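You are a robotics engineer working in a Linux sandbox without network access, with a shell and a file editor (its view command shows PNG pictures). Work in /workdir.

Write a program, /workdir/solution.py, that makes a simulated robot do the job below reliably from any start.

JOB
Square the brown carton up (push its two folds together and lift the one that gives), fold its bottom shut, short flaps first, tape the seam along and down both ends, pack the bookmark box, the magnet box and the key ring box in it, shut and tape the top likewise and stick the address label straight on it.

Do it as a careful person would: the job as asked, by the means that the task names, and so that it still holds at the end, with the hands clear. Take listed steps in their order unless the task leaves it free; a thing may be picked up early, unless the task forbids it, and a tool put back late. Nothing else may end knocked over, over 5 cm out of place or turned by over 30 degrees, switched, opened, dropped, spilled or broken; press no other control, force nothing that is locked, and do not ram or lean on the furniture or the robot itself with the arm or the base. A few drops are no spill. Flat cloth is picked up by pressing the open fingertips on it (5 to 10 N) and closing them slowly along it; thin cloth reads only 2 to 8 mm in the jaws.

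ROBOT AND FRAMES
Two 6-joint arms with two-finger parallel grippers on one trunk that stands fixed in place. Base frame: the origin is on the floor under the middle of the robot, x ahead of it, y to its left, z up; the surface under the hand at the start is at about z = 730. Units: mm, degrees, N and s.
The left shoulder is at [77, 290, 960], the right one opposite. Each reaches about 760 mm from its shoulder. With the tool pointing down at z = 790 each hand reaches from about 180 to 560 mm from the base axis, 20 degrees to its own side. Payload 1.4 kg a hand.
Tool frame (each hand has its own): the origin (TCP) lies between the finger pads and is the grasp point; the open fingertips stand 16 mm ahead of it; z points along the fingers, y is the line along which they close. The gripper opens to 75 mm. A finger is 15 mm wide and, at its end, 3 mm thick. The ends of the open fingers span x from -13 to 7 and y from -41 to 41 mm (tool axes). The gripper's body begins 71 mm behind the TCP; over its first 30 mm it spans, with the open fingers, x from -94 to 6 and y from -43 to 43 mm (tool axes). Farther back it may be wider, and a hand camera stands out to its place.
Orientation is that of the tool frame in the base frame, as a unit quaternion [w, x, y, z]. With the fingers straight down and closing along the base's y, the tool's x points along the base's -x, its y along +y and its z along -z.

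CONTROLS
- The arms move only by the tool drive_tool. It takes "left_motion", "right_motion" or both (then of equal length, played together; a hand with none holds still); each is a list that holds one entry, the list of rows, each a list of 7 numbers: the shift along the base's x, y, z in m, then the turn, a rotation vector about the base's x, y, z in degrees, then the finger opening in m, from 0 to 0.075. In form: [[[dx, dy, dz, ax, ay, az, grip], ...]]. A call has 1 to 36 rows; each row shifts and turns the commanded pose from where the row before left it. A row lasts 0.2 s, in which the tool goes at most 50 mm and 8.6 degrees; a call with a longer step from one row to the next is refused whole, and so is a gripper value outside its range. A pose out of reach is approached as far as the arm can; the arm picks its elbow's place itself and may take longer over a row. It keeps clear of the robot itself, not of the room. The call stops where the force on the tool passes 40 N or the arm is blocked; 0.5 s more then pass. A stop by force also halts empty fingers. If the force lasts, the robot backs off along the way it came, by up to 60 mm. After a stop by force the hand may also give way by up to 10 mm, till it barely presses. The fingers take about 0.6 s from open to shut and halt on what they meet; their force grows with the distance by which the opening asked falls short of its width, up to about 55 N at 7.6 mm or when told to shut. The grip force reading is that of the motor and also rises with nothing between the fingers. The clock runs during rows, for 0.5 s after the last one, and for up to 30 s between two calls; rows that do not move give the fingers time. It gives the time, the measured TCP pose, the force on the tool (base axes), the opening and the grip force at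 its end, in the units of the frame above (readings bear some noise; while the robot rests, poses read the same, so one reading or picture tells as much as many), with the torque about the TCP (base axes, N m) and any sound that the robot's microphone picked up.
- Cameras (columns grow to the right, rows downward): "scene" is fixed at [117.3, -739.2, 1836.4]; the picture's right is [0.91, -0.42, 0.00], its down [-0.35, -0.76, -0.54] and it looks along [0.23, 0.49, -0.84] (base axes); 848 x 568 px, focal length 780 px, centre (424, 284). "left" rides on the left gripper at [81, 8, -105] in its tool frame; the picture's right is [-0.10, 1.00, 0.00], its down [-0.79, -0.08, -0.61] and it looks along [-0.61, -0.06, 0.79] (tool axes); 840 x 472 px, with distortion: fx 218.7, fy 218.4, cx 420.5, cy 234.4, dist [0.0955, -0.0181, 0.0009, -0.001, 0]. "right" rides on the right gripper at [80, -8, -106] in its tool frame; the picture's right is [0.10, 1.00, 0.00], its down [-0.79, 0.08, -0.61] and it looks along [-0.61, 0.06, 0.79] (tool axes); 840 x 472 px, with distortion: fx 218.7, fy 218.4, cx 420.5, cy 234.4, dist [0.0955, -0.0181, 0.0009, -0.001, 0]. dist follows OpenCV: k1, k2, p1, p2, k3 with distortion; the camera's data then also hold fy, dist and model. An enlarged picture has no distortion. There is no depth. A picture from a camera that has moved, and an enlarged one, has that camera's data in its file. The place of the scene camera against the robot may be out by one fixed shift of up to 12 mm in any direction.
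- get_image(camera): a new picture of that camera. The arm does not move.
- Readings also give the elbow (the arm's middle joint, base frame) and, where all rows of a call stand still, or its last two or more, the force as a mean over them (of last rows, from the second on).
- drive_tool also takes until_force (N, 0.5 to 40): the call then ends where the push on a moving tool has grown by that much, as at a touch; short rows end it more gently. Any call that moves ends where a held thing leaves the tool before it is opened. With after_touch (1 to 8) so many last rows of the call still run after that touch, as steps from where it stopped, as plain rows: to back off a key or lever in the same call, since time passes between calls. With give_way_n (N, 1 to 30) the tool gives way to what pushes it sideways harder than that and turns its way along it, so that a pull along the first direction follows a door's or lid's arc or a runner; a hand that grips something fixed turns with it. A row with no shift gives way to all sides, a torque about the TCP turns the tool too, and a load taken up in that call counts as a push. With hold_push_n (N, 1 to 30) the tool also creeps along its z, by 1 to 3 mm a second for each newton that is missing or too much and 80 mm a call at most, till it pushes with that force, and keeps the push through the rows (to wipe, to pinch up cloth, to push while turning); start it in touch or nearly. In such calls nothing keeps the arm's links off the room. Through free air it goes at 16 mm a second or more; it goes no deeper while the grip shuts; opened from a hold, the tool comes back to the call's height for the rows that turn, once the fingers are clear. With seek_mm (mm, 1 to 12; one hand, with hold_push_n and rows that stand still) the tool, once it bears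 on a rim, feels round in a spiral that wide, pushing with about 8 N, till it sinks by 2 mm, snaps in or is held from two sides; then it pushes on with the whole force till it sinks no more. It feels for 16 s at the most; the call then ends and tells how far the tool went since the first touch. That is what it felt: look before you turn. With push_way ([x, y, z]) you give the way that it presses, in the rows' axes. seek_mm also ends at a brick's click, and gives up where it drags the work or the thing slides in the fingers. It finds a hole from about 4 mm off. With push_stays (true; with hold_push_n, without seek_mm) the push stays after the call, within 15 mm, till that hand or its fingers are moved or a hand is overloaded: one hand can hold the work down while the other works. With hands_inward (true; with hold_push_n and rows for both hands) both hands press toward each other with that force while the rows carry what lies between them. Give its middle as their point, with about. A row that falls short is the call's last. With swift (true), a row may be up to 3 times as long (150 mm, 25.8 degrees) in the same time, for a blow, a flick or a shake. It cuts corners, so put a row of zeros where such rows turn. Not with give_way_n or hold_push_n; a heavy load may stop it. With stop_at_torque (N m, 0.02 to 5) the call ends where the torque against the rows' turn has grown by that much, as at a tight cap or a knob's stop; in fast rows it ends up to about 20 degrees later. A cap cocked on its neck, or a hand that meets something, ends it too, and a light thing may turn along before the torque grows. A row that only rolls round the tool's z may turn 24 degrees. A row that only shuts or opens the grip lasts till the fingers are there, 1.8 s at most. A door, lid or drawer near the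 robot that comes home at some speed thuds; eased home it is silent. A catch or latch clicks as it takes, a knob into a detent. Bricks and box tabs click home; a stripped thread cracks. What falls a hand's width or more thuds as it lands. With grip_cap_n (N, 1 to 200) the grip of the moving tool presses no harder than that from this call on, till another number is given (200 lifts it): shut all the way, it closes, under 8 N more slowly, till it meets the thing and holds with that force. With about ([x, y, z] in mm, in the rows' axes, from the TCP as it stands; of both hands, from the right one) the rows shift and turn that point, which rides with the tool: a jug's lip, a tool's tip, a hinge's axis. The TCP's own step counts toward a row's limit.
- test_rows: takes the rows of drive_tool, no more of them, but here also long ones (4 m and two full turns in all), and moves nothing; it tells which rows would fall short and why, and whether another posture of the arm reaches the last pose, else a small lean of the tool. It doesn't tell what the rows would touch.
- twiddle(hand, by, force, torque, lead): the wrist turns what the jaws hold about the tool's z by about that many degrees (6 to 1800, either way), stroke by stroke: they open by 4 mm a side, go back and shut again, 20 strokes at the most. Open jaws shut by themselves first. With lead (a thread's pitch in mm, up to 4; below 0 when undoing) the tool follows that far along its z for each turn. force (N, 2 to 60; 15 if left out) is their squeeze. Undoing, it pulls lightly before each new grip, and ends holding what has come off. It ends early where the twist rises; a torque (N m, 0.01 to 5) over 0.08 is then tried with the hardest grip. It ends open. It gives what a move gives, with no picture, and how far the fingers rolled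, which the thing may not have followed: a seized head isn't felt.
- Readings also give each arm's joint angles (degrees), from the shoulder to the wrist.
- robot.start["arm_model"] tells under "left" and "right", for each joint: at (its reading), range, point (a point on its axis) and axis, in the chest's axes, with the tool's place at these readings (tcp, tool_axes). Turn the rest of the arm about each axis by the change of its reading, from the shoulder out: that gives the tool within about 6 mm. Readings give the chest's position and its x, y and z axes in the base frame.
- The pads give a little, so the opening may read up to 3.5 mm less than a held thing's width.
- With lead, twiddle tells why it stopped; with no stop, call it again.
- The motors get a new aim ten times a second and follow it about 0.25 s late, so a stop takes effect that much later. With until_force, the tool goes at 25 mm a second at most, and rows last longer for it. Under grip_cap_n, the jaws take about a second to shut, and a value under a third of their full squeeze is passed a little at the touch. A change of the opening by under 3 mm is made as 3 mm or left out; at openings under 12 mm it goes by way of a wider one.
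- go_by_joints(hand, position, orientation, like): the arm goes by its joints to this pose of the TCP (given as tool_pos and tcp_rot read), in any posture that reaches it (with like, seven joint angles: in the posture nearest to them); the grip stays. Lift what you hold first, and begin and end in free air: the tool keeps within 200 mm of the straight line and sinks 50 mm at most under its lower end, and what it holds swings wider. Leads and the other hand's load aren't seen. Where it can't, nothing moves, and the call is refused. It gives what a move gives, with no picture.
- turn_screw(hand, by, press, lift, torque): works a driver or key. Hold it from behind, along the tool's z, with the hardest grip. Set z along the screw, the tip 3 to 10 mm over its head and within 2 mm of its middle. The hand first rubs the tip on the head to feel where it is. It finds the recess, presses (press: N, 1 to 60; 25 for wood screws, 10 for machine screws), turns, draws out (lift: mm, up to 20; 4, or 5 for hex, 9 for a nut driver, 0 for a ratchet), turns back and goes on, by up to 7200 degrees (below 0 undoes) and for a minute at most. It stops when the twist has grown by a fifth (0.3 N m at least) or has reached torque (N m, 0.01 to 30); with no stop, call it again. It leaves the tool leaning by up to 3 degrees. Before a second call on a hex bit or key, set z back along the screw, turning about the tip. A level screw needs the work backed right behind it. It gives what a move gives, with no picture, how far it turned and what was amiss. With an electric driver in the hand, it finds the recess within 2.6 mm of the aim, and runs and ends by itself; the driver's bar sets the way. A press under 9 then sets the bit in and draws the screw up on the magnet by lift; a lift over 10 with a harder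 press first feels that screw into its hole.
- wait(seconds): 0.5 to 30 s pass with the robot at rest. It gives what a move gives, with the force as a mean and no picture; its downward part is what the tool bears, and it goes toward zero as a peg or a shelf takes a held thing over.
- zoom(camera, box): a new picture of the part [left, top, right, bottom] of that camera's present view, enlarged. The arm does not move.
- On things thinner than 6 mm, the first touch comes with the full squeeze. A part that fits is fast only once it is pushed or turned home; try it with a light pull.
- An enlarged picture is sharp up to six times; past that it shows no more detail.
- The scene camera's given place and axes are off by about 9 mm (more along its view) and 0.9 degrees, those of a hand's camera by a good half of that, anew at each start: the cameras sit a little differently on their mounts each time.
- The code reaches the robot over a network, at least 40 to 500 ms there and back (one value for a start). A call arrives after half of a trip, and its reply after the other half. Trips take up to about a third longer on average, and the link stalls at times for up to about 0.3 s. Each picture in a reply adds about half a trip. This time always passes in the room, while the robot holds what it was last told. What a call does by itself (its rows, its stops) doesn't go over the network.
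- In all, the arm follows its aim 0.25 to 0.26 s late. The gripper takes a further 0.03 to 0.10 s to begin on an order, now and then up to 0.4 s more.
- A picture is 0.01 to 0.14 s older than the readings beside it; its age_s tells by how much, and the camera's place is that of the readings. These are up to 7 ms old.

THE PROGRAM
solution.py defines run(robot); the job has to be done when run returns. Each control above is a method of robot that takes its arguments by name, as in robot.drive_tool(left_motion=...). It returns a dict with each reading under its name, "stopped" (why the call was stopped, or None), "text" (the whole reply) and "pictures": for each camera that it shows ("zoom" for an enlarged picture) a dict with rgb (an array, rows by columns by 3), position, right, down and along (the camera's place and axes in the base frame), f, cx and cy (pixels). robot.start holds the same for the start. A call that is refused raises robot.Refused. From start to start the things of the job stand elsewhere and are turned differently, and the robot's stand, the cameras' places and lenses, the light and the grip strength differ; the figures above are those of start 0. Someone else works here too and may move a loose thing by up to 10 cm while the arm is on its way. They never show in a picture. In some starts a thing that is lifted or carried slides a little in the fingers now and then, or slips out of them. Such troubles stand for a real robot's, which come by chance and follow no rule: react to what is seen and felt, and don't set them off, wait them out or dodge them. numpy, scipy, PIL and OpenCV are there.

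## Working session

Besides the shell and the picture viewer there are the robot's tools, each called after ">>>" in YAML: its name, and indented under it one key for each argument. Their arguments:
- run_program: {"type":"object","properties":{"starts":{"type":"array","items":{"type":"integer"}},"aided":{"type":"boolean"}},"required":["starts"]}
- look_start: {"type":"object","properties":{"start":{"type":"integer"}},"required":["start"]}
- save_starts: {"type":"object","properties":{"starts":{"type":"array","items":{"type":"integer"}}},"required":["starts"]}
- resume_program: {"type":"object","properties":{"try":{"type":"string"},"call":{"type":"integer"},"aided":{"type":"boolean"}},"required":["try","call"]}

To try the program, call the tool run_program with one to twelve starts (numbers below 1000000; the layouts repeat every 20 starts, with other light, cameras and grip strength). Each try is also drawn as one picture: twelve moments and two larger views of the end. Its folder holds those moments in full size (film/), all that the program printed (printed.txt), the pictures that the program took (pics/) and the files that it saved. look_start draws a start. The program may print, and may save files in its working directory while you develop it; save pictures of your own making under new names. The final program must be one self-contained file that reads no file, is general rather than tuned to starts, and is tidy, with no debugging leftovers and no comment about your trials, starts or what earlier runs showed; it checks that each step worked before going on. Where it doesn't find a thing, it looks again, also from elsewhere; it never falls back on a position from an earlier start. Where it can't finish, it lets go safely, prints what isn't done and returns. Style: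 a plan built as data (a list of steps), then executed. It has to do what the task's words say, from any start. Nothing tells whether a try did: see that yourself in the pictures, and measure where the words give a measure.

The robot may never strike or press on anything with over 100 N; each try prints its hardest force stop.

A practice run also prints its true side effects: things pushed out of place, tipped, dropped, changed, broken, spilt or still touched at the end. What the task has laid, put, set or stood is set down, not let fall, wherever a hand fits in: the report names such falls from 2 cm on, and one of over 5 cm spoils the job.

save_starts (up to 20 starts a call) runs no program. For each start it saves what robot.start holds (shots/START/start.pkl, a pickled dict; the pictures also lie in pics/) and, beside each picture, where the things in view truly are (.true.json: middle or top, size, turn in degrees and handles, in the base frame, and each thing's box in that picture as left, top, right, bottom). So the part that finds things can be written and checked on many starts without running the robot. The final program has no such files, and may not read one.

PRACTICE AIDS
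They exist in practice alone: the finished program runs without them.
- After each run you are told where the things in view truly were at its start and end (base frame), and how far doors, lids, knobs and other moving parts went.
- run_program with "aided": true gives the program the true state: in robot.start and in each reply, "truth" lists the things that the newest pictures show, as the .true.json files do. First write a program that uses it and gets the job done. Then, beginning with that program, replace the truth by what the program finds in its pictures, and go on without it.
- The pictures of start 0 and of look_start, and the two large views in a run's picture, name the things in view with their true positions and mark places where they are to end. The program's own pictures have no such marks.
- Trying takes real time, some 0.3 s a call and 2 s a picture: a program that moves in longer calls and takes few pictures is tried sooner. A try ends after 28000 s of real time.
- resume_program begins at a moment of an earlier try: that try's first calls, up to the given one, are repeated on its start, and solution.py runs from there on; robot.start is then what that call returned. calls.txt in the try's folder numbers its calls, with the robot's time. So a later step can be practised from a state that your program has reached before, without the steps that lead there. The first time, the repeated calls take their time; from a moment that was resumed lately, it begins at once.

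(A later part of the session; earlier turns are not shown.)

```bash
cd /workdir/dev && cat ../fin/d_things.py; ls ../runs/085_start2/pics | tail -8; tail -12 ../runs/085_start2/calls.txt | cut -c1-250
```

```text
# ---------------------------------------------------------------- the things

def loop(*corners):
    return list(zip(corners, corners[1:] + corners[:1]))


def rectangle(x, y, half_x, half_y, z):
    return loop(*(vec(x + i * half_x, y + j * half_y, z) for i, j in ((1, 1), (1, -1), (-1, -1), (-1, 1))))


def circle(x, y, radius, z, parts=16):
    return loop(*(vec(x, y, z) + radius * rz(360 * k / parts)[:, 0] for k in range(parts)))


def cuboid(x, y, half_x, half_y, low, high):
    foot, top = rectangle(x, y, half_x, half_y, low), rectangle(x, y, half_x, half_y, high)
    return top + foot + [(a[0], b[0]) for a, b in zip(foot, top)]


@dataclass(frozen=True)
class Thing:
    """Something with a pose, edges to be seen and blocks to be kept clear of."""
    centre: np.ndarray
    rotation: np.ndarray
    spacing, weight, balance = 12, 0.0, (0, 0, 0)

    @property
    def yaw(self):
        return wrap(heading(self.rotation[:, 1]) - 90)

    def at(self, x, y, z):
        return self.centre + self.rotation @ (x, y, z)

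    def placed(self, spot, yaw):
        return replace(self, centre=at_height(spot, self.centre[2]), rotation=rz(yaw - self.yaw) @ self.rotation)

    def seen_from(self, aim):
        """The thing in the frame of a tool."""
        return replace(self, centre=(self.centre - aim.tcp) @ aim.rotation, rotation=aim.rotation.T @ self.rotation)

    def carried(self, aim):
        """A thing given in the frame of a tool, in the base frame."""
        return replace(self, centre=aim.tcp + aim.rotation @ self.centre, rotation=aim.rotation @ self.rotation)

    def aim_for(self, target, grip=0.0):
        """For a thing given in the frame of a tool: the aim that brings it to the target's pose."""
        rotation = target.rotation @ self.rotation.T
        return Aim(target.centre - rotation @ self.centre, rotation, grip)

    @cached_property
    def outline(self):
        """Points along all of its edges."""
        points = [np.linspace(a, b, 2 + int(norm(b - a) / 30)) for a, b in self.edges()]
        return np.vstack(points) @ self.rotation.T + self.centre

    @cached_property
    def bulk(self):
        return np.column_stack([self.outline, np.full(len(self.outline), 3)])

    def varied(self, name, amount):
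            return replace(self, centre=self.centre + amount * np.eye(3)["xyz".index(name)])
        if name == "yaw":
            return replace(self, rotation=rz(amount) @ self.rotation)
        return replace(self, rotation=self.rotation @ {"roll": rx, "pitch": ry, "turn": rz}[name](amount))

    def parts(self):
        return []

    def blocks(self):
        return [Block(self.at(*part.centre), self.rotation @ part.rotation, part.half) for part in self.parts()]

    def screens(self):
        """The blocks that hide what lies behind them."""
        return self.blocks()

    def edges(self):
        return []

    def sharp(self):
        """Which of the edges can be seen as such."""
        return np.ones(len(self.edges()), bool)


@dataclass(frozen=True)
class Unknown(Thing):
    """The space in which anything may stand before the robot has looked."""

    def parts(self):
        return [spanning((100, -900, 600), (1000, 330, 815)), spanning((-400, 330, 600), (1000, 1200, 880)),
                block(vec(490, -220, TABLE_Z) + ry(30) @ (60, 0, 150), ry(30), (60, 330, 160))]


@dataclass(frozen=True)
class Table(Thing):
    """Its origin is the near left corner of its top, beside which a higher desk ends. What is farther off gets a wide berth."""
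    spacing = 30
    width = 1010

    def parts(self):
        return [spanning((0, -self.width, -40), (900, 0, 0)), spanning((-500, 10, -100), (200, 700, 30)),
                spanning((-500, 230, -100), (900, 900, 130)),
                spanning((-300, -self.width - 600, -100), (900, -self.width - 90, 130))]

    def screens(self):
        return []

    def edges(self):
        return [(vec(0, 0, 0), vec(520, 0, 0)), (vec(0, 0, 0), vec(0, -self.width, 0))]

    def desk(self):
        return self.blocks()[1]

    def level(self, point):
        """The height of the top under a point."""
        x, y, _ = (point - self.centre) @ self.rotation
        return TABLE_Z + 30 * (x < 200 and y > 10)

    def overhang(self, points):
        """How far the outermost of the points lies beyond the near edge or a side edge."""
        local = (np.asarray(points) - self.centre) @ self.rotation
        return max(-local[:, 0].min(), local[:, 1].max(), -self.width - local[:, 1].min())


@dataclass(frozen=True)
class Plate(Thing):
    """The front of the plate on which the arms stand."""
    spacing = 20

    def edges(self):
        return [(vec(PLATE_FRONT, -380, z), vec(PLATE_FRONT, 380, z)) for z in PLATE_Z]


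@dataclass(frozen=True)
class Leaflet(Thing):
    """Its origin is the middle of its lower edge."""
    spacing = 25

    def parts(self):
        return [block(ry(30) @ (5, 0, 153), ry(30), (5, 212, 155)), block(ry(30) @ (50, 0, 60), ry(30), (50, 212, 62)),
                spanning((0, -210, -20), (195, 210, 1)), spanning((60, -210, 0), (195, 210, 90))]

    def edges(self):
        return [(ry(30) @ (0, *a), ry(30) @ (0, *b)) for a, b in loop((210, 3), (210, 303), (-210, 303), (-210, 3))]


@dataclass(frozen=True)
class Label(Thing):
    def edges(self):
        return rectangle(0, 0, *LABEL_HALF, 0)


@dataclass(frozen=True)
class Feeder(Label):
    """The label feeder. Its origin is the middle of the label, which sticks out toward -x."""

    def parts(self):
        return [spanning((-30, -60, -75), (84, 60, -3)), spanning((-57, -38, -3), (-30, 38, 0))]


@dataclass(frozen=True)
class Box(Thing):
    size: tuple = ()
    weight = 0.7

    @property
    def floor(self):
        return self.centre[2] - self.size[2] / 2

    def laid(self, table, spot, yaw):
        return Box(at_height(spot, table.level(spot) + self.size[2] / 2), rz(yaw), self.size)

    def parts(self):
        return [block((0, 0, 0), np.eye(3), vec(*self.size) / 2)]

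    def edges(self):
        length, width, height = vec(*self.size) / 2
        return cuboid(0, 0, length, width, -height, height)


@dataclass(frozen=True)
class Gun(Thing):
    """The tape gun as it lies on its side, with x toward its nose."""
    spacing, weight, balance = 9, 4.6, (20, -10, 0)

    @cached_property
    def bulk(self):
        return np.column_stack([GUN_BALLS[:, :3] @ self.rotation.T + self.centre, GUN_BALLS[:, 3]])

    def parts(self):
        roll = [block(GUN_HUB, rz(turn), (52, 22, 29)) for turn in (0, 45, 90, 135)]
        return roll + [block((-88.5, -17, 0), np.eye(3), (64.5, 11, 19)), block((118, -36, 0), rz(-35), (44, 16, 29))]

    def screens(self):
        return self.blocks()[4:5]

    def edges(self):
        return (circle(*GUN_HUB[:2], 37, 25) + circle(*GUN_HUB[:2], 53, 24)
                + cuboid(-88.5, -17, 64, 10, -17, 17) + circle(*GUN_ROLLER[:2], 11.5, 25, 6))


LABEL_HALF = (57, 38)
GUN_HUB, GUN_ROLLER = vec(41, 9.5, 0), vec(142, -51, 0)
GUN_BALLS = np.array([[*(GUN_HUB + 27 * rz(turn)[:, 0] + z * UP), 28] for turn in range(0, 360, 60) for z in (-6, 6)]
                     + [[x, y, z, 15] for x, y in ((142, -51), (125, -32), (105, -20)) for z in (-15, 15)]
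                     + [[x, -17, 0, 18] for x in range(-135, -10, 25)])

FLAP = 80
FLAT_SHEAR = 3.0
SIDES = ("far", "left", "near", "right")


@dataclass(frozen=True)
class Carton(Thing):
    """The carton. Its z points to the end that is worked on, its y to the left along the seam.

    shear is the angle between its walls (90 when square). flaps holds how far the four flaps at
    that end are folded in, under the same for all those at the other end.
    """
    shear: float = 90.0
    flaps: tuple = (0.0, 0.0, 0.0, 0.0)
    under: float = 0.0
    spacing = 16

    @property
    def upright(self):
        return bool(self.rotation[2, 2] > 0.5)

    def flap(self, side):
        return self.flaps[SIDES.index(side)]

    def folded(self, **angles):
        return replace(self, flaps=tuple(angles.get(side, angle) for side, angle in zip(SIDES, self.flaps)))

    def varied(self, name, amount):
        if name in SIDES:
            return self.folded(**{name: self.flap(name) + amount})
        if name == "shear":
            return replace(self, shear=self.shear + amount) if self.upright else self.sheared(self.shear + amount)
        return super().varied(name, amount).resting() if name == "pitch" else super().varied(name, amount)

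    def resting(self):
        """The same carton, set down on the table."""
        lowest = (np.reshape(self.edges(), (-1, 3)) @ self.rotation[2]).min()
        return replace(self, centre=at_height(self.centre, TABLE_Z - lowest + 1.7 * (self.under > 45 or not self.upright)))

    def left_fold(self):
        """Of the lying carton: the middle of the fold on its left that lies on the table."""
        return at_height(self.at(0, 110 + 80 * cos_sin(self.shear)[0], 0), TABLE_Z)

    def sheared(self, shear):
        """The lying carton at another shear, with its lower wall where it is."""
        other = replace(self, shear=shear).resting()
        return replace(other, centre=other.centre + self.left_fold() - other.left_fold())

    def turned_about(self):
        """The same carton, seen with its left and right exchanged."""
        return replace(self, rotation=self.rotation @ rz(180), flaps=self.flaps[2:] + self.flaps[:2])

    def wall(self, side):
        """A wall's middle, its outward normal, the way along it, its half length and half height."""
        c, s = cos_sin(self.shear)
        sign = 1 if side in ("far", "left") else -1
        if side in ("far", "near"):
            return sign * vec(80 * s + 1.7, -80 * c, 0), sign * vec(1, 0, 0), sign * vec(0, 1, 0), 110 + 1.7 * s, 51
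        along = vec(-80 * s - 1.7, 80 * c, 0)
        return sign * vec(0, 110 + 1.7 * s, 0), sign * vec(c, s, 0), sign * unit(along), norm(along), 47

    def flap_frame(self, side, angle=None, end=1):
        """The middle of a flap's hinge, and axes: out of the flap, along the hinge, up the flap."""
        middle, out, along, _, height = self.wall(side)
        c, s = cos_sin((self.flap(side) if end > 0 else self.under) if angle is None else angle)
        up = c * end * UP - s * out
        return middle + end * height * UP, np.column_stack([np.cross(along, up), along, up])

    def on_flap(self, side, angle, reach, along=0.0, lift=0.0):
        """A point of a flap folded by that angle: from its hinge, to its left, and off its outer face."""
        hinge, frame = self.flap_frame(side, angle)
        return self.at(*(hinge + frame @ (lift, along, reach)))

    def parts(self):
        parts = []
        for side in SIDES:
            middle, _, along, half, height = self.wall(side)
            parts.append(block(middle, np.column_stack([np.cross(along, UP), along, UP]), (1.7, half, height)))
            for end in (1, -1):
                hinge, frame = self.flap_frame(side, end=end)
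                parts.append(block(hinge + frame[:, 2] * FLAP / 2, frame, (1.7, half - 3.5, FLAP / 2)))
        return parts

    def edges(self):
        edges = []
        for side in SIDES:
            middle, _, along, half, _ = self.wall(side)
            edges.append((middle + half * along - 47 * UP, middle + half * along + 47 * UP))
            for end in (1, -1):
                hinge, frame = self.flap_frame(side, end=end)
                edges += loop(*(hinge + frame @ (0, k * (half - 3.5), reach)
                                for k, reach in ((1, 0), (-1, 0), (-1, FLAP), (1, FLAP))))
        return edges

    def sharp(self):
        sharp = []
        for side, angle in zip(SIDES, self.flaps):
            sharp.append(self.shear > 25 or side in ("left", "right"))
            for bend in (angle, self.under):
                sharp += [bend > 25, True, bend < 88 or side in ("far", "near"), True]
        return np.array(sharp)
573_left.json
573_left.png
579_right.json
579_right.png
587_right.json
587_right.png
588_right.json
588_right.png
535 979.1 s drive_tool
536 979.3 s get_image
537 980.0 s get_image
538 981.2 s drive_tool
539 982.0 s drive_tool
540 983.0 s drive_tool
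541 986.5 s drive_tool
542 987.4 s drive_tool
543 991.0 s drive_tool
544 992.7 s wait
545 995.7 s wait
546 998.6 s wait
```

```bash
cd /workdir/dev && X=zzz W=260 ./T 085_start2 13 491 503; X=zzz W=260 ./T 085_start2 14 535 546; cat hook.py | head -120
```

```text
# ======================= DEV HOOKS =======================
import pickle, time, base64, zlib, traceback, copy, builtins, sys, types
np.set_printoptions(precision=1, suppress=True, linewidth=200)
_log = open('log.txt', 'w')
def log(*a): builtins.print(*a, file=_log, flush=True)
class Spy:
    def __init__(s, rb):
        s.rb, s.start, s.Refused, s.n, s.truth, s.r, s.pics = rb, rb.start, rb.Refused, 0, {}, rb.start, 0
        s.note(rb.start)
    def note(s, r):
        for t in r.get('truth', []): s.truth[t['name'].replace('brown carton ', '')] = t
    def __getattr__(s, name):
        def call(**k):
            r = getattr(s.rb, name)(**k); s.n += 1; s.note(r)
            if name in ('get_image', 'zoom'): s.pics += 1; return r
            s.r = r
            extra = [(l if 'out of reach' in l else l.split(';')[0][:110]) for l in r['text'].split('\n') if l and not l.startswith(('left_', 'right_', 'time_s', 'chest', 'left joints', 'right joints'))]
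            f = sys._getframe(1); names = []
            while f:
                if f.f_code.co_name not in ('send', '<lambda>', 'run', '<module>', 'follow') and 'solution' in f.f_code.co_filename: names.append(f'{f.f_code.co_name}:{f.f_lineno}' if f.f_code.co_name not in ('move', 'travel', 'grip', 'settle', 'feel_down') else f.f_code.co_name[0])
                f = f.f_back
            hs = [h for h in HANDS if h + '_motion' in k]
            def true(h):
                q = vec(*r[h + '_joint angles'])[[0, 1, 3, 4, 5, 6]]; p, R = RIG[0][h].pose(q + RIG[0][h].model.error(q)); return p + R @ TIP
            def lag(h):
                if norm(r[h + '_contact_force']) < 7: return ''
                return ' d' + str(np.round(RIG[0][h].sent[0] + 1000 * np.sum(k[h + '_motion'][0], 0)[:3] - r[h + '_tool_pos']).astype(int).tolist())
            log(f'#{s.n}', '/'.join([n for n in names if len(n) > 1][:1] + [n for n in names if len(n) == 1][-1:]), *[f'{h[0].upper()}{true(h).round().astype(int).tolist()} F{np.round(r[h + "_contact_force"]).astype(int).tolist()} g{r[h + "_finger_gap"]:.0f}{lag(h)}'.replace(', ', ',') for h in hs], s.state(), *(['>>'] + extra if extra else []))
            return r
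        return call
    def state(s):
        T = s.truth; f = lambda n: (f'{T[n]["now"]:.0f}' if n in T else '?')
        o = (f'c{np.round(s.carton()[0]).astype(int).tolist()}'.replace(', ', ',') + ' w' + f('left wall') if 'left wall' in T else '') + ''.join(' ' + e[0] + ':' + ','.join(f(f'{a} {e} flap') for a in ('left', 'right', 'front', 'back')) for e in ('bottom', 'top') if 'left wall' in T)
        o = o.replace('-0,', '0,').replace('-0 ', '0 ')
        if o == getattr(s, 'last', None): return ''
        s.last = o; return o
    def carton(s):
        T = s.truth
        if 'right wall' in T: return ((vec(*T['left wall']['centre']) + T['right wall']['centre']) / 2,)
        return (vec(*T['left wall']['centre']),)
RIG = []; SPY = []; _views = open('views.pkl', 'wb')
_rig_init, _view_init = Rig.__init__, View.__init__
def _ri(self, robot): _rig_init(self, robot); RIG[:] = [self]
def _vi(self, rig, hand):
    _view_init(self, rig, hand); self.number = SPY[0].pics
    pickle.dump(dict({k: v for k, v in self.__dict__.items() if k not in ('rgb', 'free_range')}, truth=dict(SPY[0].truth), call=SPY[0].n), _views); _views.flush()
Rig.__init__, View.__init__ = _ri, _vi
class Pk(pickle.Pickler):
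    def persistent_id(s, o):
        if isinstance(o, Spy): return 'robot'
        if isinstance(o, View): return 'view'
        if o is _Job: return 'class _Job'
        if isinstance(o, type) and globals().get(o.__name__) is o and o.__module__ not in ('builtins', 'numpy'): return 'class ' + o.__name__
class Un(pickle.Unpickler):
    def persistent_load(s, i): return SPY[0] if i == 'robot' else None if i == 'view' else globals()[i[6:]]
def dump(o, name):
    with open(name, 'wb') as f: Pk(f).dump(o)
def undump(b):
    import io
    return Un(io.BytesIO(b)).load()
def upgrade(job):
    for k, v in dict(holding=False, loads={}, lost=set(), last_seen=None).items(): job.__dict__.setdefault(k, v)
    return job
_sight = Job.sight_load
def _sl(self, hand, cameras):
    arm = self.rig[hand]; a = arm.cargo; name = self.loads[hand].name
    if not globals().get('DRY'): dump(self, f'load{SPY[0].pics + len(cameras):03d}.pkl')
    try: _sight(self, hand, cameras)
    finally:
        b = arm.cargo; p = GUN_ROLLER if name == GUN else vec(0, 0, 0); T = SPY[0].truth if SPY[0] else {}
        log(f'  load {name.split()[0]} p{SPY[0] and SPY[0].pics} shift{(b.at(*p) - a.at(*p)).round(1).tolist()} turn{turn_of(a.rotation.T @ b.rotation).round(1).tolist()}', truth_error(name, b.carried(arm.here()), T))
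Job.sight_load = _sl
def spy(robot): SPY[:] = [Spy(robot)]; return SPY[0]
_accept = Job.accept
def truth_error(name, thing, T):
    try:
        if name == CARTON:
            W = np.array([T[n + ' wall']['centre'] for n in ('left', 'right', 'back') if n + ' wall' in T], float)
            M = np.array([thing.at(*thing.wall(s)[0]) for s in SIDES]); E = M[cdist(W, M).argmin(1)] - W
            return f'err{E.mean(0).round().astype(int).tolist()}~{np.abs(E - E.mean(0)).max():.0f} sh{thing.shear:.0f} fl{np.round(thing.flaps).astype(int).tolist()}'
        t = T[{GUN: 'teal tape gun', FEEDER: 'address label'}.get(name, name)]
        return f'err{(thing.centre - t["centre"]).round().astype(int).tolist()} {wrap(thing.yaw - t["yaw"], 0, 90):.1f}'
    except Exception as e: return '?'
def _acc(self, name, fit, *a):
    ok = _accept(self, name, fit, *a); t = fit.thing
    log(f'  see {name.split()[0]} p{SPY[0].pics} m{fit.match:.2f}/{fit.seen} {t.centre.round().astype(int).tolist()} y{t.yaw:.0f} {truth_error(name, t, SPY[0].truth)}'.replace(', ', ','), '' if ok else 'REJECTED')
    if not globals().get('DRY'): dump(dict(name=name, fit=fit, things=self.things, pics=SPY[0].pics, models={h: self.rig[h].model for h in HANDS}), f'fit{SPY[0].pics:03d}.pkl') if SPY[0].pics > 25 or RESUME else None
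    return ok
Job.accept = _acc
RESUME = globals().get('RESUME'); STOP = globals().get('STOP', 999); TRIES = globals().get('DEV_TRIES', TRIES)
def print(*a): log('PRINT', *a)
_attempt, _run, _Job = attempt, run, Job
def attempt(job, step):
    if job.rig.heard: log('HEARD', *job.rig.heard); job.rig.heard.clear()
    k = [id(s) for s in PLAN].index(id(step)); first = RESUME[0] if RESUME else 0
    if k < first or k > STOP: return True
    t = time.process_time(); log(f'== {k} {step.words}')
    try: ok = _attempt(job, step)
    except Exception: log(traceback.format_exc()[-900:]); raise
    log(f'== {k} {"done" if ok else "FAILED"} call {SPY[0].n + (RESUME[2] if RESUME else 0)} cpu {time.process_time() - t:.0f}')
    if ok: dump(job, f'state{k + 1:02d}_{SPY[0].n + (RESUME[2] if RESUME else 0)}.pkl')
    return ok
def run(robot):
    global Job
    robot = spy(robot)
    if RESUME:
        job = undump(zlib.decompress(base64.b64decode(RESUME[1]))); RIG[:] = [job.rig]; Job = lambda robot: job; upgrade(job)
        if globals().get('PATCH'): PATCH(job)
    _run(robot)
```

```bash
cd /workdir/dev && cat T; grep -n -A16 '^#491' ../runs/085_start2/log.txt | cut -c1-260;  grep -n -A10 '^#538' ../runs/085_start2/log.txt | cut -c1-260; cat off.py
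```

```text
#!/bin/bash
# T RUN STEP [from] [to] : the log of one step
d=$(ls -d /workdir/runs/$1* | tail -1); awk -v s=$2 '$0 ~ "^== "s" "{p=1} p{print} $0 ~ "^== "s" (done|FAILED)"{exit}' $d/log.txt | grep -vE "${X:-(approach|park|view_from):[0-9]+/t [^>]*$|/s [^>]*$}" | sed -E 's/ t:[-0-9,]+$//; s/stopped in row//; s/ \((left|right) hand\)//; s/:[0-9]{3,4}\//\//' | sed -n "${3:-1},${4:-999}p" | cut -c1-${W:-150}
493:#491 approach:1616/t R[371,-181,941] F[1,1,0] g41 
494-  see carton p98 m0.94/880 [399,-201,783] y15 err[1,0,1]~1 sh93 fl[1,0,-4,-3] 
495-  load bookmark p99 shift[-5.1, 1.5, 2.3] turn[1.0, -0.4, 0.3] err[-2, 0, -1] -0.4
496-#494 pack:2698/m R[374,-184,941] F[1,0,0] g41 
497-#495 pack:2699/s R[379,-183,942] F[-1,0,-1] g41 
498-#496 pack:2699/s R[381,-183,940] F[-1,0,-2] g41 
499-#497 pack:2700/m R[363,-189,787] F[-1,0,0] g41 
500-#498 pack:2701/s R[364,-186,788] F[2,0,-2] g41 
501-#499 pack:2701/s R[362,-187,787] F[2,0,-1] g41 
502-#500 pack:2702/m R[387,-177,749] F[0,0,2] g41 c[401,-201,787] w88 b:90,90,90,90 t:0,0,0,0 >> the right forearm leant on something, up to 14 N
503-#501 pack:2705/g R[387,-177,748] F[0,0,4] g52 c[401,-202,786] w88 b:90,90,90,90 t:0,0,-1,0 >> the right forearm leant on something, up to 14 N
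504-#502 pack:2706/m R[381,-181,930] F[0,0,-1] g52 c[398,-202,782] w88 b:90,90,90,90 t:0,0,-1,0 >> the right forearm leant on something, up to 14 N
505-  see bookmark p100 m1.00/444 [379,-211,748] y113 err[-1,-3,-1] -0.4 
506-== 13 done call 503 cpu 2
507-== 14 pack the magnet box
508-#504 park:1528/t R[199,-503,1023] F[0,0,0] g75 
509-#505 approach:1616/t L[564,216,791] F[2,-1,0] g75 
542:#538 pack:2698/m R[417,-228,937] F[2,1,0] g54 
543-#539 pack:2699/s R[417,-228,939] F[0,1,-2] g54 
544-#540 pack:2699/s R[416,-229,940] F[1,0,0] g54 
545-#541 pack:2700/m R[433,-222,791] F[0,0,0] g54 
546-#542 pack:2701/s R[432,-223,788] F[-1,1,-1] g54 
547-#543 pack:2702/m R[443,-219,765] F[1,-1,6] g54 c[398,-202,782] w88 b:90,90,90,90 t:0,0,-3,0 >> stops so far: 1, the hardest at 40 N stopped in row 9 (right hand): the force on the tool passed its limit at 40 N (the readings are from after the
548-PRINT Trying to pack the magnet box: stopped in row 9 (right hand): the force on the tool passed its limit at 40 N (the readings are from after the stop).
549-#544 free_hands:2874 c[398,-202,782] w88 b:90,90,90,90 t:0,0,-2,0 >> stops so far: 1, the hardest at 40 N
550-PRINT Trying to pack the magnet box: no free way for the right hand.
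551-#545 free_hands:2874  >> stops so far: 1, the hardest at 40 N
552-PRINT Trying to pack the magnet box: no free way for the right hand.
"""offline access to the final modules and to recorded runs"""
import sys,os,glob,types,json,pickle
os.makedirs('/tmp/off',exist_ok=True); os.chdir('/tmp/off')
_src=''.join(open(f).read() for f in sorted(glob.glob('/workdir/fin/[a-z]_*.py')))+open('/workdir/dev/hook.py').read()
mod=types.ModuleType('solution'); sys.modules['solution']=mod; exec(compile(_src,'/tmp/off/solution.py','exec'),mod.__dict__); open('/tmp/off/solution.py','w').write(_src)
globals().update({k:v for k,v in mod.__dict__.items() if not k.startswith('__')})
mod.Fixed=namedtuple('Fixed','solids'); mod.SPY[:]=[None]; mod._log=sys.stdout
def rundir(r): return sorted(glob.glob(f'/workdir/runs/{r}' if '_' in r else f'/workdir/runs/{r}*'))[0] if r else sorted(glob.glob('/workdir/runs/*'),key=os.path.getmtime)[-1]
def obj(r,name): return undump(open(glob.glob(f'{rundir(r)}/{name}*')[0],'rb').read())
def metas(r):
    f=open(rundir(r)+'/views.pkl','rb'); o=[]
    while True:
        try: o.append(pickle.load(f))
        except EOFError: return o
def views_of(r,rig=None,pick=None):
    fs=[f for f in sorted(glob.glob(rundir(r)+'/pics/*.png'),key=lambda f:int(os.path.basename(f).split('_')[0])) if not os.path.basename(f).startswith('000')]
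    M=metas(r); o=[]; fs=fs[len(fs)-M[-1]['number']:] if len(fs)>M[-1]['number'] and False else fs
    for k,m in enumerate(M):
        if pick is not None and k not in pick and k-len(M) not in pick: continue
        v=View.__new__(View); v.__dict__.update(m); v.file=fs[m['number']-1]; assert v.hand in v.file,(v.file,v.hand); v.rgb=cv2.imread(v.file)[...,::-1].copy()
        if rig: v.place(rig)
        o.append(v)
    return o
def save(im,n='a'): cv2.imwrite(f'/workdir/w/{n}.png',np.ascontiguousarray(im[...,::-1]))
def tile(ims,cols):
    ims=list(ims)+[np.zeros_like(ims[0])]*(-len(ims)%cols); return np.vstack([np.hstack(ims[i:i+cols]) for i in range(0,len(ims),cols)])
def true_things(s):
    T={}
    for f in glob.glob(f'/workdir/shots/{s%20}/pics/*.true.json'):
        for t in json.load(open(f))['things']: T[t['name']]=t
    return T

def shots(run,pics):
    """the views with these picture numbers, placed"""
    job=undump(open(sorted(glob.glob(rundir(run)+'/state*'))[0],'rb').read())
    return views_of(run,job.rig,[k for k,m in enumerate(metas(run)) if m['number'] in pics])
def drawn(v,things,col=(255,0,0),im=None):
    im=v.rgb.copy() if im is None else im
    for t in things:
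        for a,b in t.edges():
            P=np.linspace(t.at(*a),t.at(*b),8); px=v.pixels(P)
            if (((P-v.centre)@v.rotation)[:,2]>5).all(): cv2.polylines(im,[np.round(px*8).astype('i4')],False,col,1,cv2.LINE_AA,3)
    return im
```

```bash
cd /workdir/dev && cat why.py; cat ../fin/k_turn.py; sed -n 1,75p ../fin/i_fold.py; ls ../runs/085_start2/*.pkl | grep -E 'state|load' | tr '\n' ' '
```

```text
from dry3 import *
def part(i,n):
    F=2*len(FINGER)
    return 'finger' if i<F else 'body' if i<TOOL_BALLS-1 else 'cam' if i==TOOL_BALLS-1 else 'cargo' if i<n-ARM_BALLS else ['wrist']*3+['elbow']+['fore']*7+['upper']*5 and (['wrist']*3+['elbow']+['fore']*7+['upper']*5)[i-n+ARM_BALLS]
def why(job,moments,without=(CARTON,),below=20):
    rig=job.rig; out=[]
    for k,m in enumerate(moments):
        B=[]
        for h in sorted(m.keys()&HANDS):
            aim=m[h]; q,mg=rig[h].solve(aim)
            if q is None: out.append(f'{k}{h[0]}:far{mg:.0f}'); continue
            qr=q-rig[h].model.offsets; j=np.minimum(qr-LIMITS[:,0],LIMITS[:,1]-qr).argmin()
            if 3*mg<below: out.append(f'{k}{h[0]}:J{j+1}={qr[j]:.0f}({3*mg:.0f})')
            own=balls(h,rig[h].model.links(q),aim.grip,m.get('cargo',{}).get(h)); B.append(own)
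            S={'robot':ROBOT_BODY,**{n:t.blocks() for n,t in job.things.items() if n not in without and n!='table'}}
            for n,b in S.items():
                g=gaps(own[:-5,:3],stacked(b)).min(0)-own[:-5,3]
                if g.min()<below: out.append(f'{k}{h[0]}:{part(g.argmin(),len(own))}-{n.split()[0]}({g.min():.0f})')
            for n,b in (('table',job.things['table'].blocks()),('at',m['at'].blocks() if 'at' in m else [])):
                if not b: continue
                depth=np.linalg.norm(((own[:,:3]-aim.tcp)@aim.rotation-TIP)[:,::2],axis=1); depth[TOOL_BALLS:len(own)-ARM_BALLS]=0
                c=np.where(depth>26,(gaps(own[:,:3],stacked(b)).min(0)-own[:,3])*np.maximum(1,90/np.maximum(depth,1)),1e9)
                if c.min()<below: out.append(f'{k}{h[0]}:{part(c.argmin(),len(own))}-{n}({c.min():.0f})')
        if len(B)>1 and apart(*B)<below: out.append(f'{k}:arms({apart(*B):.0f})')
    return ' '.join(out)
def near(job,t,without=(CARTON,)):
    return ' '.join(f'{n.split()[0]}:{g:.0f}' for n,g in [(n,gaps(t.outline,stacked(b)).min()) for n,b in {'robot':ROBOT_BODY,**{n:x.blocks() for n,x in job.things.items() if n not in without and n!='table'}}.items()] if g<30)
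def state(n,k):
    job=undump(open(f'/tmp/off/dry{n}_{k}.pkl' if k else f'/tmp/off/fail{n}.pkl','rb').read()); job.rig.robot=Mock(upgrade(job)); return job


# ---------------------------------------------------------------- turning the carton over

def best_tool(job, usual, moments, floor=-math.inf, enough=12):
    """Of the tool orientations round a usual heading, tilt and roll: the one that suits the moments, and the margin."""
    tools = (leaning(*np.add(usual, change)) for change in nearest_first(both_ways(20, 2), both_ways(10, 1), both_ways(30, 1)))
    return best(tools, lambda tool, low: job.rig.ease(moments(tool), [CARTON], max(low, floor)), enough)


def steering_tip(carton, hand, tool, off=0):
    """The fingertips on a long wall, where they turn the carton to the left."""
    return tip_at(carton.at(SIDE[hand] * (86.4 + off), SIDE[hand] * 70, 15), tool)


def steering_tools(job, target, floor=-math.inf):
    def moments(hand, tool):
        return [{hand: steering_tip(job.carton, hand, tool, 25).up(60)},
                *({hand: steering_tip(place, hand, tool), "at": place} for place in (job.carton, target))]
    return {hand: best_tool(job, usual, partial(moments, hand), floor) for hand, usual in ((LEFT, (-100, 50, -150)), (RIGHT, (80, 40, 150)))}


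def steer(job, target):
    """Turns and slides the upright carton between two fingertips."""
    rig, tools = job.rig, steering_tools(job, target)

    def tips(place, off=0, up=0):
        return {hand: steering_tip(place, hand, tools[hand][0], off).up(up) for hand in HANDS}

    job.approach(CARTON, tips(job.carton, 25, 60))
    rig.move(tips(job.carton, 25))
    rig.settle(*HANDS)
    rig.move(*(tips(place) for place in [job.carton, *between(job.carton, target, 4)]), speed=8)
    job.carton = target
    rig.move(tips(target, 25), tips(target, 25, 60))
    if not job.glance(CARTON, HANDS, spans={"x": 21, "y": 21, "yaw": 12}):
        job.find(CARTON, RIGHT)


def tipped(carton, angle):
    """The carton, standing on its flaps, tipped about the lower edge of the near one."""
    rotation = carton.rotation @ ry(-angle)
    return replace(carton, centre=carton.at(-83.4, 0, -131) + rotation @ (83.4, 0, 131), rotation=rotation)


def lying(carton):
    """The carton once it has been tipped onto its near wall, with its open end as the one to be worked on."""
    return Carton(tipped(carton, 90).centre, rz(carton.yaw + 180) @ ry(-90), under=90.0).resting()


def tipping_push(carton, tool, angle, off=0):
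    return tip_at(tipped(carton, angle).at(86.4 + off, 0, 37), tool)


def foot_stop(carton, tool, off=0):
    return tip_at(carton.at(-88.4 - off, 0, -123), tool)


def receiver(carton, angle, back=0):
    """The right fingers under the upper edge of the near wall."""
    rotation = sideways(carton.yaw - 15, np.interp(angle, (70, 85), (15, 30)), 1)
    point = tipped(carton, angle).at(-83.4, 0, 53) + (22 - back) * rotation[:, 2] - 6 * UP
    return tip_at(at_height(point, max(point[2], TABLE_Z + 7)), rotation)


def tipping_tools(job, carton, floor=-math.inf):
    def pushes(tool):
        return [{LEFT: tipping_push(carton, tool, angle), "at": tipped(carton, angle)} for angle in (0, 20, 40)]

    def stops(tool):
        return [{RIGHT: foot_stop(carton, tool), "at": tipped(carton, 20)}, {RIGHT: foot_stop(carton, tool, 40).up(60)}]

    return {LEFT: best_tool(job, (-80, 50, -90), pushes, floor), RIGHT: best_tool(job, (60, 60, 90), stops, floor)}


def packing_stands(carton):
    spots = nearest_first(both_ways(20, 2), both_ways(20, 2), both_ways(10, 1))
    upright = Carton(vec(0, 0, 0), np.eye(3), under=carton.under).resting()
    return [upright.placed(vec(400 + x, -200 + y, 0), yaw - 165) for x, y, yaw in spots]


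def second_raisings(job, carton, count=12):
    stands = [stand for stand in packing_stands(carton) if job.space(stand, CARTON) > 25][:count]
    pinches = nearest_first((-30, 0, -60), (30, 45, 15), (20, 28, 35))
    return (raising(carton, stand, along, skew, dip, -1) for stand in stands for along, skew, dip in pinches)


def turning_ease(job, carton, floor):
    moments = [{RIGHT: receiver(carton, angle, back)} for angle, back in ((44, 40), (44, 0), (70, 0), (85, 0), (85, 45))]
    least = carton_ease(job, moments, [tipped(carton, angle) for angle in (0, 45, 90)], floor)
    for tools in (tipping_tools, steering_tools):
        if least > floor:
            least = min(least, *(margin for _, margin in tools(job, carton, floor).values()))
    if least > floor:
        ways = second_raisings(job, lying(carton), 1)
        least = min(least, best(ways, lambda way, low: raising_ease(job, way, max(low, floor)), least)[1])
    return least


def set_sideways(job):
    """Turns the carton until it can be tipped to the right."""
    job.find(CARTON, RIGHT)
    spots = nearest_first(both_ways(15, 2), both_ways(20, 2), both_ways(6, 1))
    target = choose((job.carton.placed(vec(400 + x, -50 + y, 0), 78 + yaw) for x, y, yaw in spots),
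                    partial(turning_ease, job), "turn the carton over", enough=10, least=-2)
    for _ in range(3):
        if abs(wrap(job.carton.yaw - target.yaw)) < 7 and norm(job.carton.centre - target.centre) < 25:
            return
        steer(job, target)


def tip_over(job):
    """Tips the carton with the left hand and lowers it onto its side with the right."""
    rig = job.rig
    (push_tool, _), (stop_tool, _) = tipping_tools(job, job.carton).values()
    job.approach(CARTON, {LEFT: tipping_push(job.carton, push_tool, 0, 25), RIGHT: foot_stop(job.carton, stop_tool, 40).up(60)})
    carton = job.carton
    push, stop = partial(tipping_push, carton, push_tool), partial(foot_stop, carton, stop_tool)
    rig.move({LEFT: push(0, 20), RIGHT: stop(20).up(6)})
    rig.settle(*HANDS)
    rig.move({RIGHT: stop()}, speed=8)
    rig.move(*({LEFT: push(angle)} for angle in range(0, 21, 5)), speed=6)
    rig.move({RIGHT: stop(20).back(70)}, {RIGHT: receiver(carton, 44, 40)})
    rig.settle(RIGHT)
    rig.move({RIGHT: receiver(carton, 44)}, speed=15)
    rig.move(*({LEFT: push(angle)} for angle in range(25, 41, 5)), speed=6)
    rig.move({LEFT: push(40, 30)})
    rig.move(*({RIGHT: receiver(carton, angle)} for angle in range(50, 86, 5)), speed=8)
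    rig.move({RIGHT: receiver(carton, 85, 45)}, speed=5)
    job.carton = lying(carton)
    rig.move({RIGHT: rig[RIGHT].aim.up(100)})
    job.find(CARTON, LEFT, SIDES, {"x": 21, "y": 21, "yaw": 12})


def stand_on_bottom(job):
    if not job.carton.upright:
        raise_carton(job, LEFT, partial(second_raisings, job))
        job.carton = job.carton.turned_about()
    job.park(LEFT)
    job.find(CARTON, RIGHT, SIDES, {"x": 21, "y": 21, "yaw": 12})


# ---------------------------------------------------------------- folding the flaps

def short_pinch(carton, lift=0.0, grip=0.0):
    """Both hands on the short flaps of the upright carton."""
    return {hand: Aim(carton.on_flap(hand, 0, 58, 10 * SIDE[hand]) + lift * UP, leaning(carton.yaw + carton.shear - 90, 25), grip)
            for hand in HANDS}


def over_shorts(carton):
    return {hand: replace(aim.back(50), rotation=ry(-12) @ aim.rotation) for hand, aim in short_pinch(carton, 15, 75.0).items()}


def short_push(carton, angle, lift, up=0):
    """The fingertips of both hands on the outside of the short flaps."""
    return {hand: tip_at(carton.on_flap(hand, angle, 60, -8 * SIDE[hand], lift) + up * UP,
                         rz(carton.yaw - 12 * (hand == RIGHT)) @ ry(-18) @ leaning(-90 * SIDE[hand], 30), 36.0) for hand in HANDS}


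def bent(carton, shear):
    """The carton at another shear, turned so that both hands have an easy reach."""
    return replace(carton, shear=shear).placed(carton.centre, carton.yaw - 0.6 * (shear - 90))


def folding_ease(job, carton, floor):
    moments = [over_shorts(carton), short_pinch(carton), short_push(carton, 0, 40, 45), short_push(carton, 0, 40), short_push(carton, SHORT_PEAK, 3)]
    if carton.under < 45:
        moments.append(short_pinch(bent(carton, 130), 8))
    return carton_ease(job, moments, [carton], floor)


def folding_place(job):
    square = replace(job.carton, shear=90.0)
    spots = nearest_first(both_ways(20, 3), both_ways(25, 3), both_ways(8, 1))
    return choose((square.placed(vec(380 + x, -80 + y, 0), yaw) for x, y, yaw in spots),
                  lambda place, floor: folding_ease(job, place, floor), "fold the short flaps", enough=20)


def carry(job, target, peak=None):
    """Takes the upright carton to the target by its short flaps, on the way bending it to a peak shear."""
    rig = job.rig
    job.approach(CARTON, over_shorts(job.carton), ["shear", *SIDES])
    rig.settle(*HANDS)
    rig.move(short_pinch(job.carton, 0, 75.0), speed=15)
    rig.grip(HANDS, 0.0)
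    way = [job.carton, *between(job.carton, target, 2)]
    if peak:
        way += [bent(target, shear) for shear in (90 + (peak - 90) * share for share in (0.5, 1, 0.5))] + [target]
    rig.move(*(short_pinch(place, 8) for place in way), speed=15)
    rig.move(short_pinch(target), speed=5)
    job.carton = target
    rig.grip(HANDS, 70.0)
    rig.move(over_shorts(target), loose=True)
    if not job.glance(CARTON, HANDS, SIDES, {"shear": 18}):
        job.find(CARTON, LEFT, SIDES, {"shear": 30})


def set_square(job):
    """Sets the upright carton before the robot, bending it until it stays square."""
    peak = 130
    for _ in range(3):
        carry(job, folding_place(job), peak)
        if abs(job.carton.shear - 90) < 5:
            return
        peak = min(145, peak + 90 - job.carton.shear) if job.carton.shear < 90 else 180 - job.carton.shear - 10
    raise Trouble("the carton does not stay square")


SHORT_PEAK = 137


def fold_shorts(job):
    """Folds both short flaps in, so far that they stay nearly flat."""
    rig = job.rig
../runs/085_start2/load066.pkl ../runs/085_start2/load099.pkl ../runs/085_start2/load105.pkl ../runs/085_start2/state01_73.pkl ../runs/085_start2/state02_116.pkl ../runs/085_start2/state03_134.pkl ../runs/085_start2/state04_186.pkl ../runs/085_start2/state05_201.pkl ../runs/085_start2/state06_233.pkl ../runs/085_start2/state07_245.pkl ../runs/085_start2/state08_287.pkl ../runs/085_start2/state09_345.pkl ../runs/085_start2/state10_355.pkl ../runs/085_start2/state11_422.pkl ../runs/085_start2/state12_443.pkl ../runs/085_start2/state13_460.pkl ../runs/085_start2/state14_503.pkl 
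```

```bash
cd /workdir/dev && cat > p1.py <<'E'
from why import *
for n,name in (('load099','bookmark box'),('load105','magnet box')):
    job=obj('085_start2',n); job.rig.robot=Mock(upgrade(job)); arm=job.rig[RIGHT]; held=arm.cargo
    print(name,job.carton.centre,job.carton.yaw)
    for up,lean in ((200,0),(100,0),(45,8),(20,8),(1,8),(1,0)):
        a=held.aim_for(berthed(job.carton,name,up,lean),held.size[1])
        q,m=arm.solve(a); own=balls(RIGHT,arm.model.links(q),a.grip)
        g=gaps(own[:,:3],stacked(job.carton.blocks())); gg=g.min(0)-own[:,3]
        idx=np.argsort(gg)[:4]
        print(up,lean,a.point.round(),q.round(),round(m),[(part(i,len(own)),int(i-len(own)),round(gg[i]),SIDES[g[:,i].argmin()//3]) for i in idx])
E
python3 p1.py; grep -n "pack\|berth\|BERTH" -il *.py | head -20
```

```text
bookmark box [ 398.6 -201.2  782.7] 14.595969358207384
200 0 [ 377. -178.  940.] [ 21.  13.  95.  71.  75. -83.] 20 [('finger', -96, 53, 'near'), ('finger', -95, 54, 'near'), ('finger', -93, 55, 'near'), ('finger', -94, 55, 'near')]
100 0 [ 377. -178.  840.] [ 21.  19. 112.  49.  75. -83.] 35 [('finger', -73, 20, 'left'), ('finger', -67, 21, 'left'), ('cam', -17, 22, 'right'), ('finger', -43, 23, 'left')]
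45 8 [ 359. -182.  788.] [ 21.  28. 112.  47.  74. -83.] 35 [('finger', -67, 5, 'left'), ('body', -34, 8, 'left'), ('finger', -37, 9, 'left'), ('cam', -17, 9, 'right')]
20 8 [ 355. -183.  763.] [ 21.  31. 115.  41.  74. -83.] 35 [('finger', -67, 5, 'left'), ('body', -34, 8, 'left'), ('cam', -17, 8, 'right'), ('wrist', -15, 8, 'far')]
1 8 [ 355. -183.  744.] [ 21.  34. 116.  38.  74. -83.] 35 [('wrist', -15, -1, 'far'), ('finger', -66, 5, 'left'), ('finger', -67, 5, 'left'), ('finger', -65, 5, 'left')]
1 0 [ 356. -183.  741.] [ 22.  28. 126.  25.  75. -82.] 36 [('body', -25, -3, 'near'), ('body', -28, -2, 'near'), ('body', -31, -2, 'near'), ('finger', -69, -2, 'near')]
magnet box [ 397.3 -202.8  782.7] 14.803097939290637
200 0 [ 417. -227.  940.] [ 12.  19.  88.  74. 105.  87.] 17 [('finger', -96, 49, 'far'), ('finger', -95, 50, 'far'), ('finger', -93, 51, 'far'), ('finger', -94, 52, 'far')]
100 0 [ 417. -227.  840.] [ 12.  24. 104.  52. 105.  87.] 30 [('cam', -17, 19, 'left'), ('finger', -72, 21, 'far'), ('finger', -73, 21, 'right'), ('finger', -71, 21, 'far')]
45 8 [ 433. -223.  789.] [ 12.  26. 115.  31. 105.  87.] 31 [('cam', -17, 5, 'left'), ('finger', -67, 6, 'right'), ('body', -34, 9, 'right'), ('finger', -37, 10, 'right')]
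20 8 [ 437. -222.  764.] [ 12.  30. 116.  26. 105.  87.] 31 [('finger', -67, 5, 'right'), ('cam', -17, 6, 'left'), ('finger', -72, 7, 'far'), ('finger', -71, 8, 'far')]
1 8 [ 437. -222.  745.] [ 12.  33. 117.  22. 105.  87.] 31 [('wrist', -15, -4, 'far'), ('finger', -67, 5, 'right'), ('finger', -66, 5, 'right'), ('finger', -65, 5, 'right')]
1 0 [ 435. -222.  741.] [ 12.  39. 107.  35. 105.  87.] 30 [('wrist', -15, -22, 'far'), ('finger', -71, -3, 'far'), ('finger', -69, -3, 'far'), ('finger', -72, -3, 'far')]
c11.py
p1.py
t31.py
```

```bash
cd /workdir/dev && ls ../runs/085_start2/film/; cat c11.py; python3 -c "
import cv2,glob
f=sorted(glob.glob('/workdir/runs/085_start2/film/*'))
print(f[-3:], cv2.imread(f[-1]).shape)"; grep -n -A28 "^def chain" ../fin/a_geometry.py; grep -n "STIFFNESS =\|^LIMITS\|^TIP\|def leaning" -A1 ../fin/a_geometry.py
```

```text
00_0s.png
01_39s.png
02_73s.png
03_110s.png
04_191s.png
05_236s.png
06_329s.png
07_409s.png
08_571s.png
09_794s.png
10_887s.png
11_999s.png
def settle(b,h,p,R,n=2,tag=None):
    for i in range(n):
        x,M=b.pose(h); e=p-x; r=rotvec(R@M.T)
        if np.linalg.norm(e)<1.5 and np.linalg.norm(r)<1: break
        b.go({h:(b.cmd[h][0]+e,rv(r*.8)@b.cmd[h][1])})
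    if tag: print(tag,h,'err',b.pose(h)[0]-p,rotvec(b.pose(h)[1]@R.T))
WIDTH={'bookmark box':42,'magnet box':55,'key ring box':52}
def thing(b,n):
    t=b.truth[n]; return V(*t['centre']),t['yaw']
def relay(b,n,spot):
    c,yaw=thing(b,n); h='left'; d=c-BASE[h]; az=np.degrees(np.arctan2(d[1],d[0])); yaw=az+(yaw-az+90)%180-90
    p=V(c[0],c[1],752)
    for t in(0,5,10,15,20,25):
        G=rv(Rz(az)@V(0,-t,0)*0)@tool(yaw,t)
        if ik(h,p+[0,0,70],G)[1]>3: break
    travel(b,right=PARK['right'],left=(p+[0,0,70],G,75)); b.go({h:(p+[0,0,35],)}); settle(b,h,p+[0,0,35],G); shift(b,h,[0,0,-35],v=10); settle(b,h,p,G,tag='L at')
    b.go({h:(None,None,0)},grip_cap_n=14,tag='grip'); q=V(*spot,752); G2=Rz(-yaw)@G
    shift(b,h,[0,0,55],v=12); travel(b,left=(q+[0,0,55],G2)); b.go({h:(q+[0,0,12],)}); settle(b,h,q+[0,0,12],G2); shift(b,h,[0,0,-11],v=4,tag='down')
    b.go({h:(None,None,75)},lax=True); shift(b,h,[0,0,70]); travel(b,left=PARK['left']); b.look(); print(n,thing(b,n))
def pack(b,n,C,Q,k,u,w):
    """k: side of the carton that the tip leans to"""
    c,yaw=thing(b,n); h='right'; yaw=(yaw+90)%180-90; G=tool(yaw,15); ut=27*k
    p=V(c[0],c[1],752)+Rz(yaw)@[(ut-u)*k,0,0]
    travel(b,right=(p+[0,0,230],G,75)); b.go({h:(p+[0,0,35],)}); settle(b,h,p+[0,0,35],G); shift(b,h,[0,0,-35],v=10); settle(b,h,p,G,tag='R at')
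    b.go({h:(None,None,0)},grip_cap_n=14,tag='grip'); b.go({h:(p+[0,0,205],)},v=20)
    G2=Q@tool(90*k,15); at=lambda w,z,du=0:V(*C[:2],z)+Q@[w,ut+du,0]
    travel(b,right=(at(w*.6,957),G2)); settle(b,h,at(w*.6,957),G2,tag='over'); b.look('right'); b.look()
    b.go({h:(at(w*.6,860)+b.cmd[h][0]-b.pose(h)[0],)},v=15,tag='in'); b.go({h:(at(w,795)+b.cmd[h][0]-b.pose(h)[0],)},v=10,tag='in'); settle(b,h,at(w,795),G2); b.look('right')
    shift(b,h,[0,0,-34],v=6,tag='down'); b.go({h:(None,None,WIDTH[n]+12)},lax=True); shift(b,h,[0,0,40],v=12); b.go({h:(at(w*.6,860),)},{h:(at(w*.6,945),)},v=15,tag='out'); b.look('right'); print(n,b.truth[n])
['/workdir/runs/085_start2/film/09_794s.png', '/workdir/runs/085_start2/film/10_887s.png', '/workdir/runs/085_start2/film/11_999s.png'] (400, 640, 3)
159:def chain(hand, q, shift=0.0, tilt=np.eye(3)):
160-    """Joint axes, points on them, link frames and the tool's pose; the shoulder may be shifted and tilted."""
161-    s, p1 = -SIDE[hand], SHOULDER[hand] + shift
162-    f1 = tilt @ rz(s * q[0])
163-    f2 = f1 @ ry(q[1])
164-    f3 = f2 @ ry(q[2] - 90)
165-    f4 = f3 @ ry(q[3])
166-    f5 = f4 @ rz(s * (90 - q[4]))
167-    f6 = f5 @ rx(s * q[5])
168-    p2 = p1 + 20 * f1[:, 0]
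169-    p3 = p2 + 264 * f2[:, 2]
170-    p4 = p3 + 245 * f3[:, 0] + 60 * f3[:, 2]
171-    p5 = p4 + 74 * f4[:, 0]
172-    rotation = f6[:, ::-1] * [-1, 1, 1]
173-    return Chain(np.array([s * f1[:, 2], f1[:, 1], f1[:, 1], f1[:, 1], -s * f4[:, 2], s * f5[:, 0]]),
174-                 np.array([p1, p2, p3, p4, p5, p5]), (f1, f2, f3, f4, f5),
175-                 p5 + rotation @ (44, 0, 166.3), rotation)
176-
177-
178-def forward(hand, q):
179-    return chain(hand, q)[3:]
180-
181-
182-def inverse(hand, tcp, rotation):
183-    """Joint angles for a pose (None out of reach) and their least margin to a limit."""
184-    s = -SIDE[hand]
185-    wrist = tcp - rotation @ (44, 0, 166.3) - SHOULDER[hand]
186-    swing = heading(wrist)
187-    wrist, z = rz(-swing) @ wrist, rz(-swing) @ rotation[:, 2]
102:def leaning(toward, tilt=0.0, roll=0.0):
103-    """Fingers down, their tips leaning toward a heading; at roll 0 the camera trails."""
--
153:LIMITS = np.array([[-148, 173], [-88, 118], [2, 175], [-88, 88], [2, 178], [-118, 118]], float)
154:STIFFNESS = vec(300, 300, 280, 17, 15, 12)  # N m per radian, of the motors
155:TIP = vec(3, 0, 16)  # the end of the shut fingers, in the tool frame
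156-Chain = namedtuple("Chain", "axes points frames tcp rotation")
```

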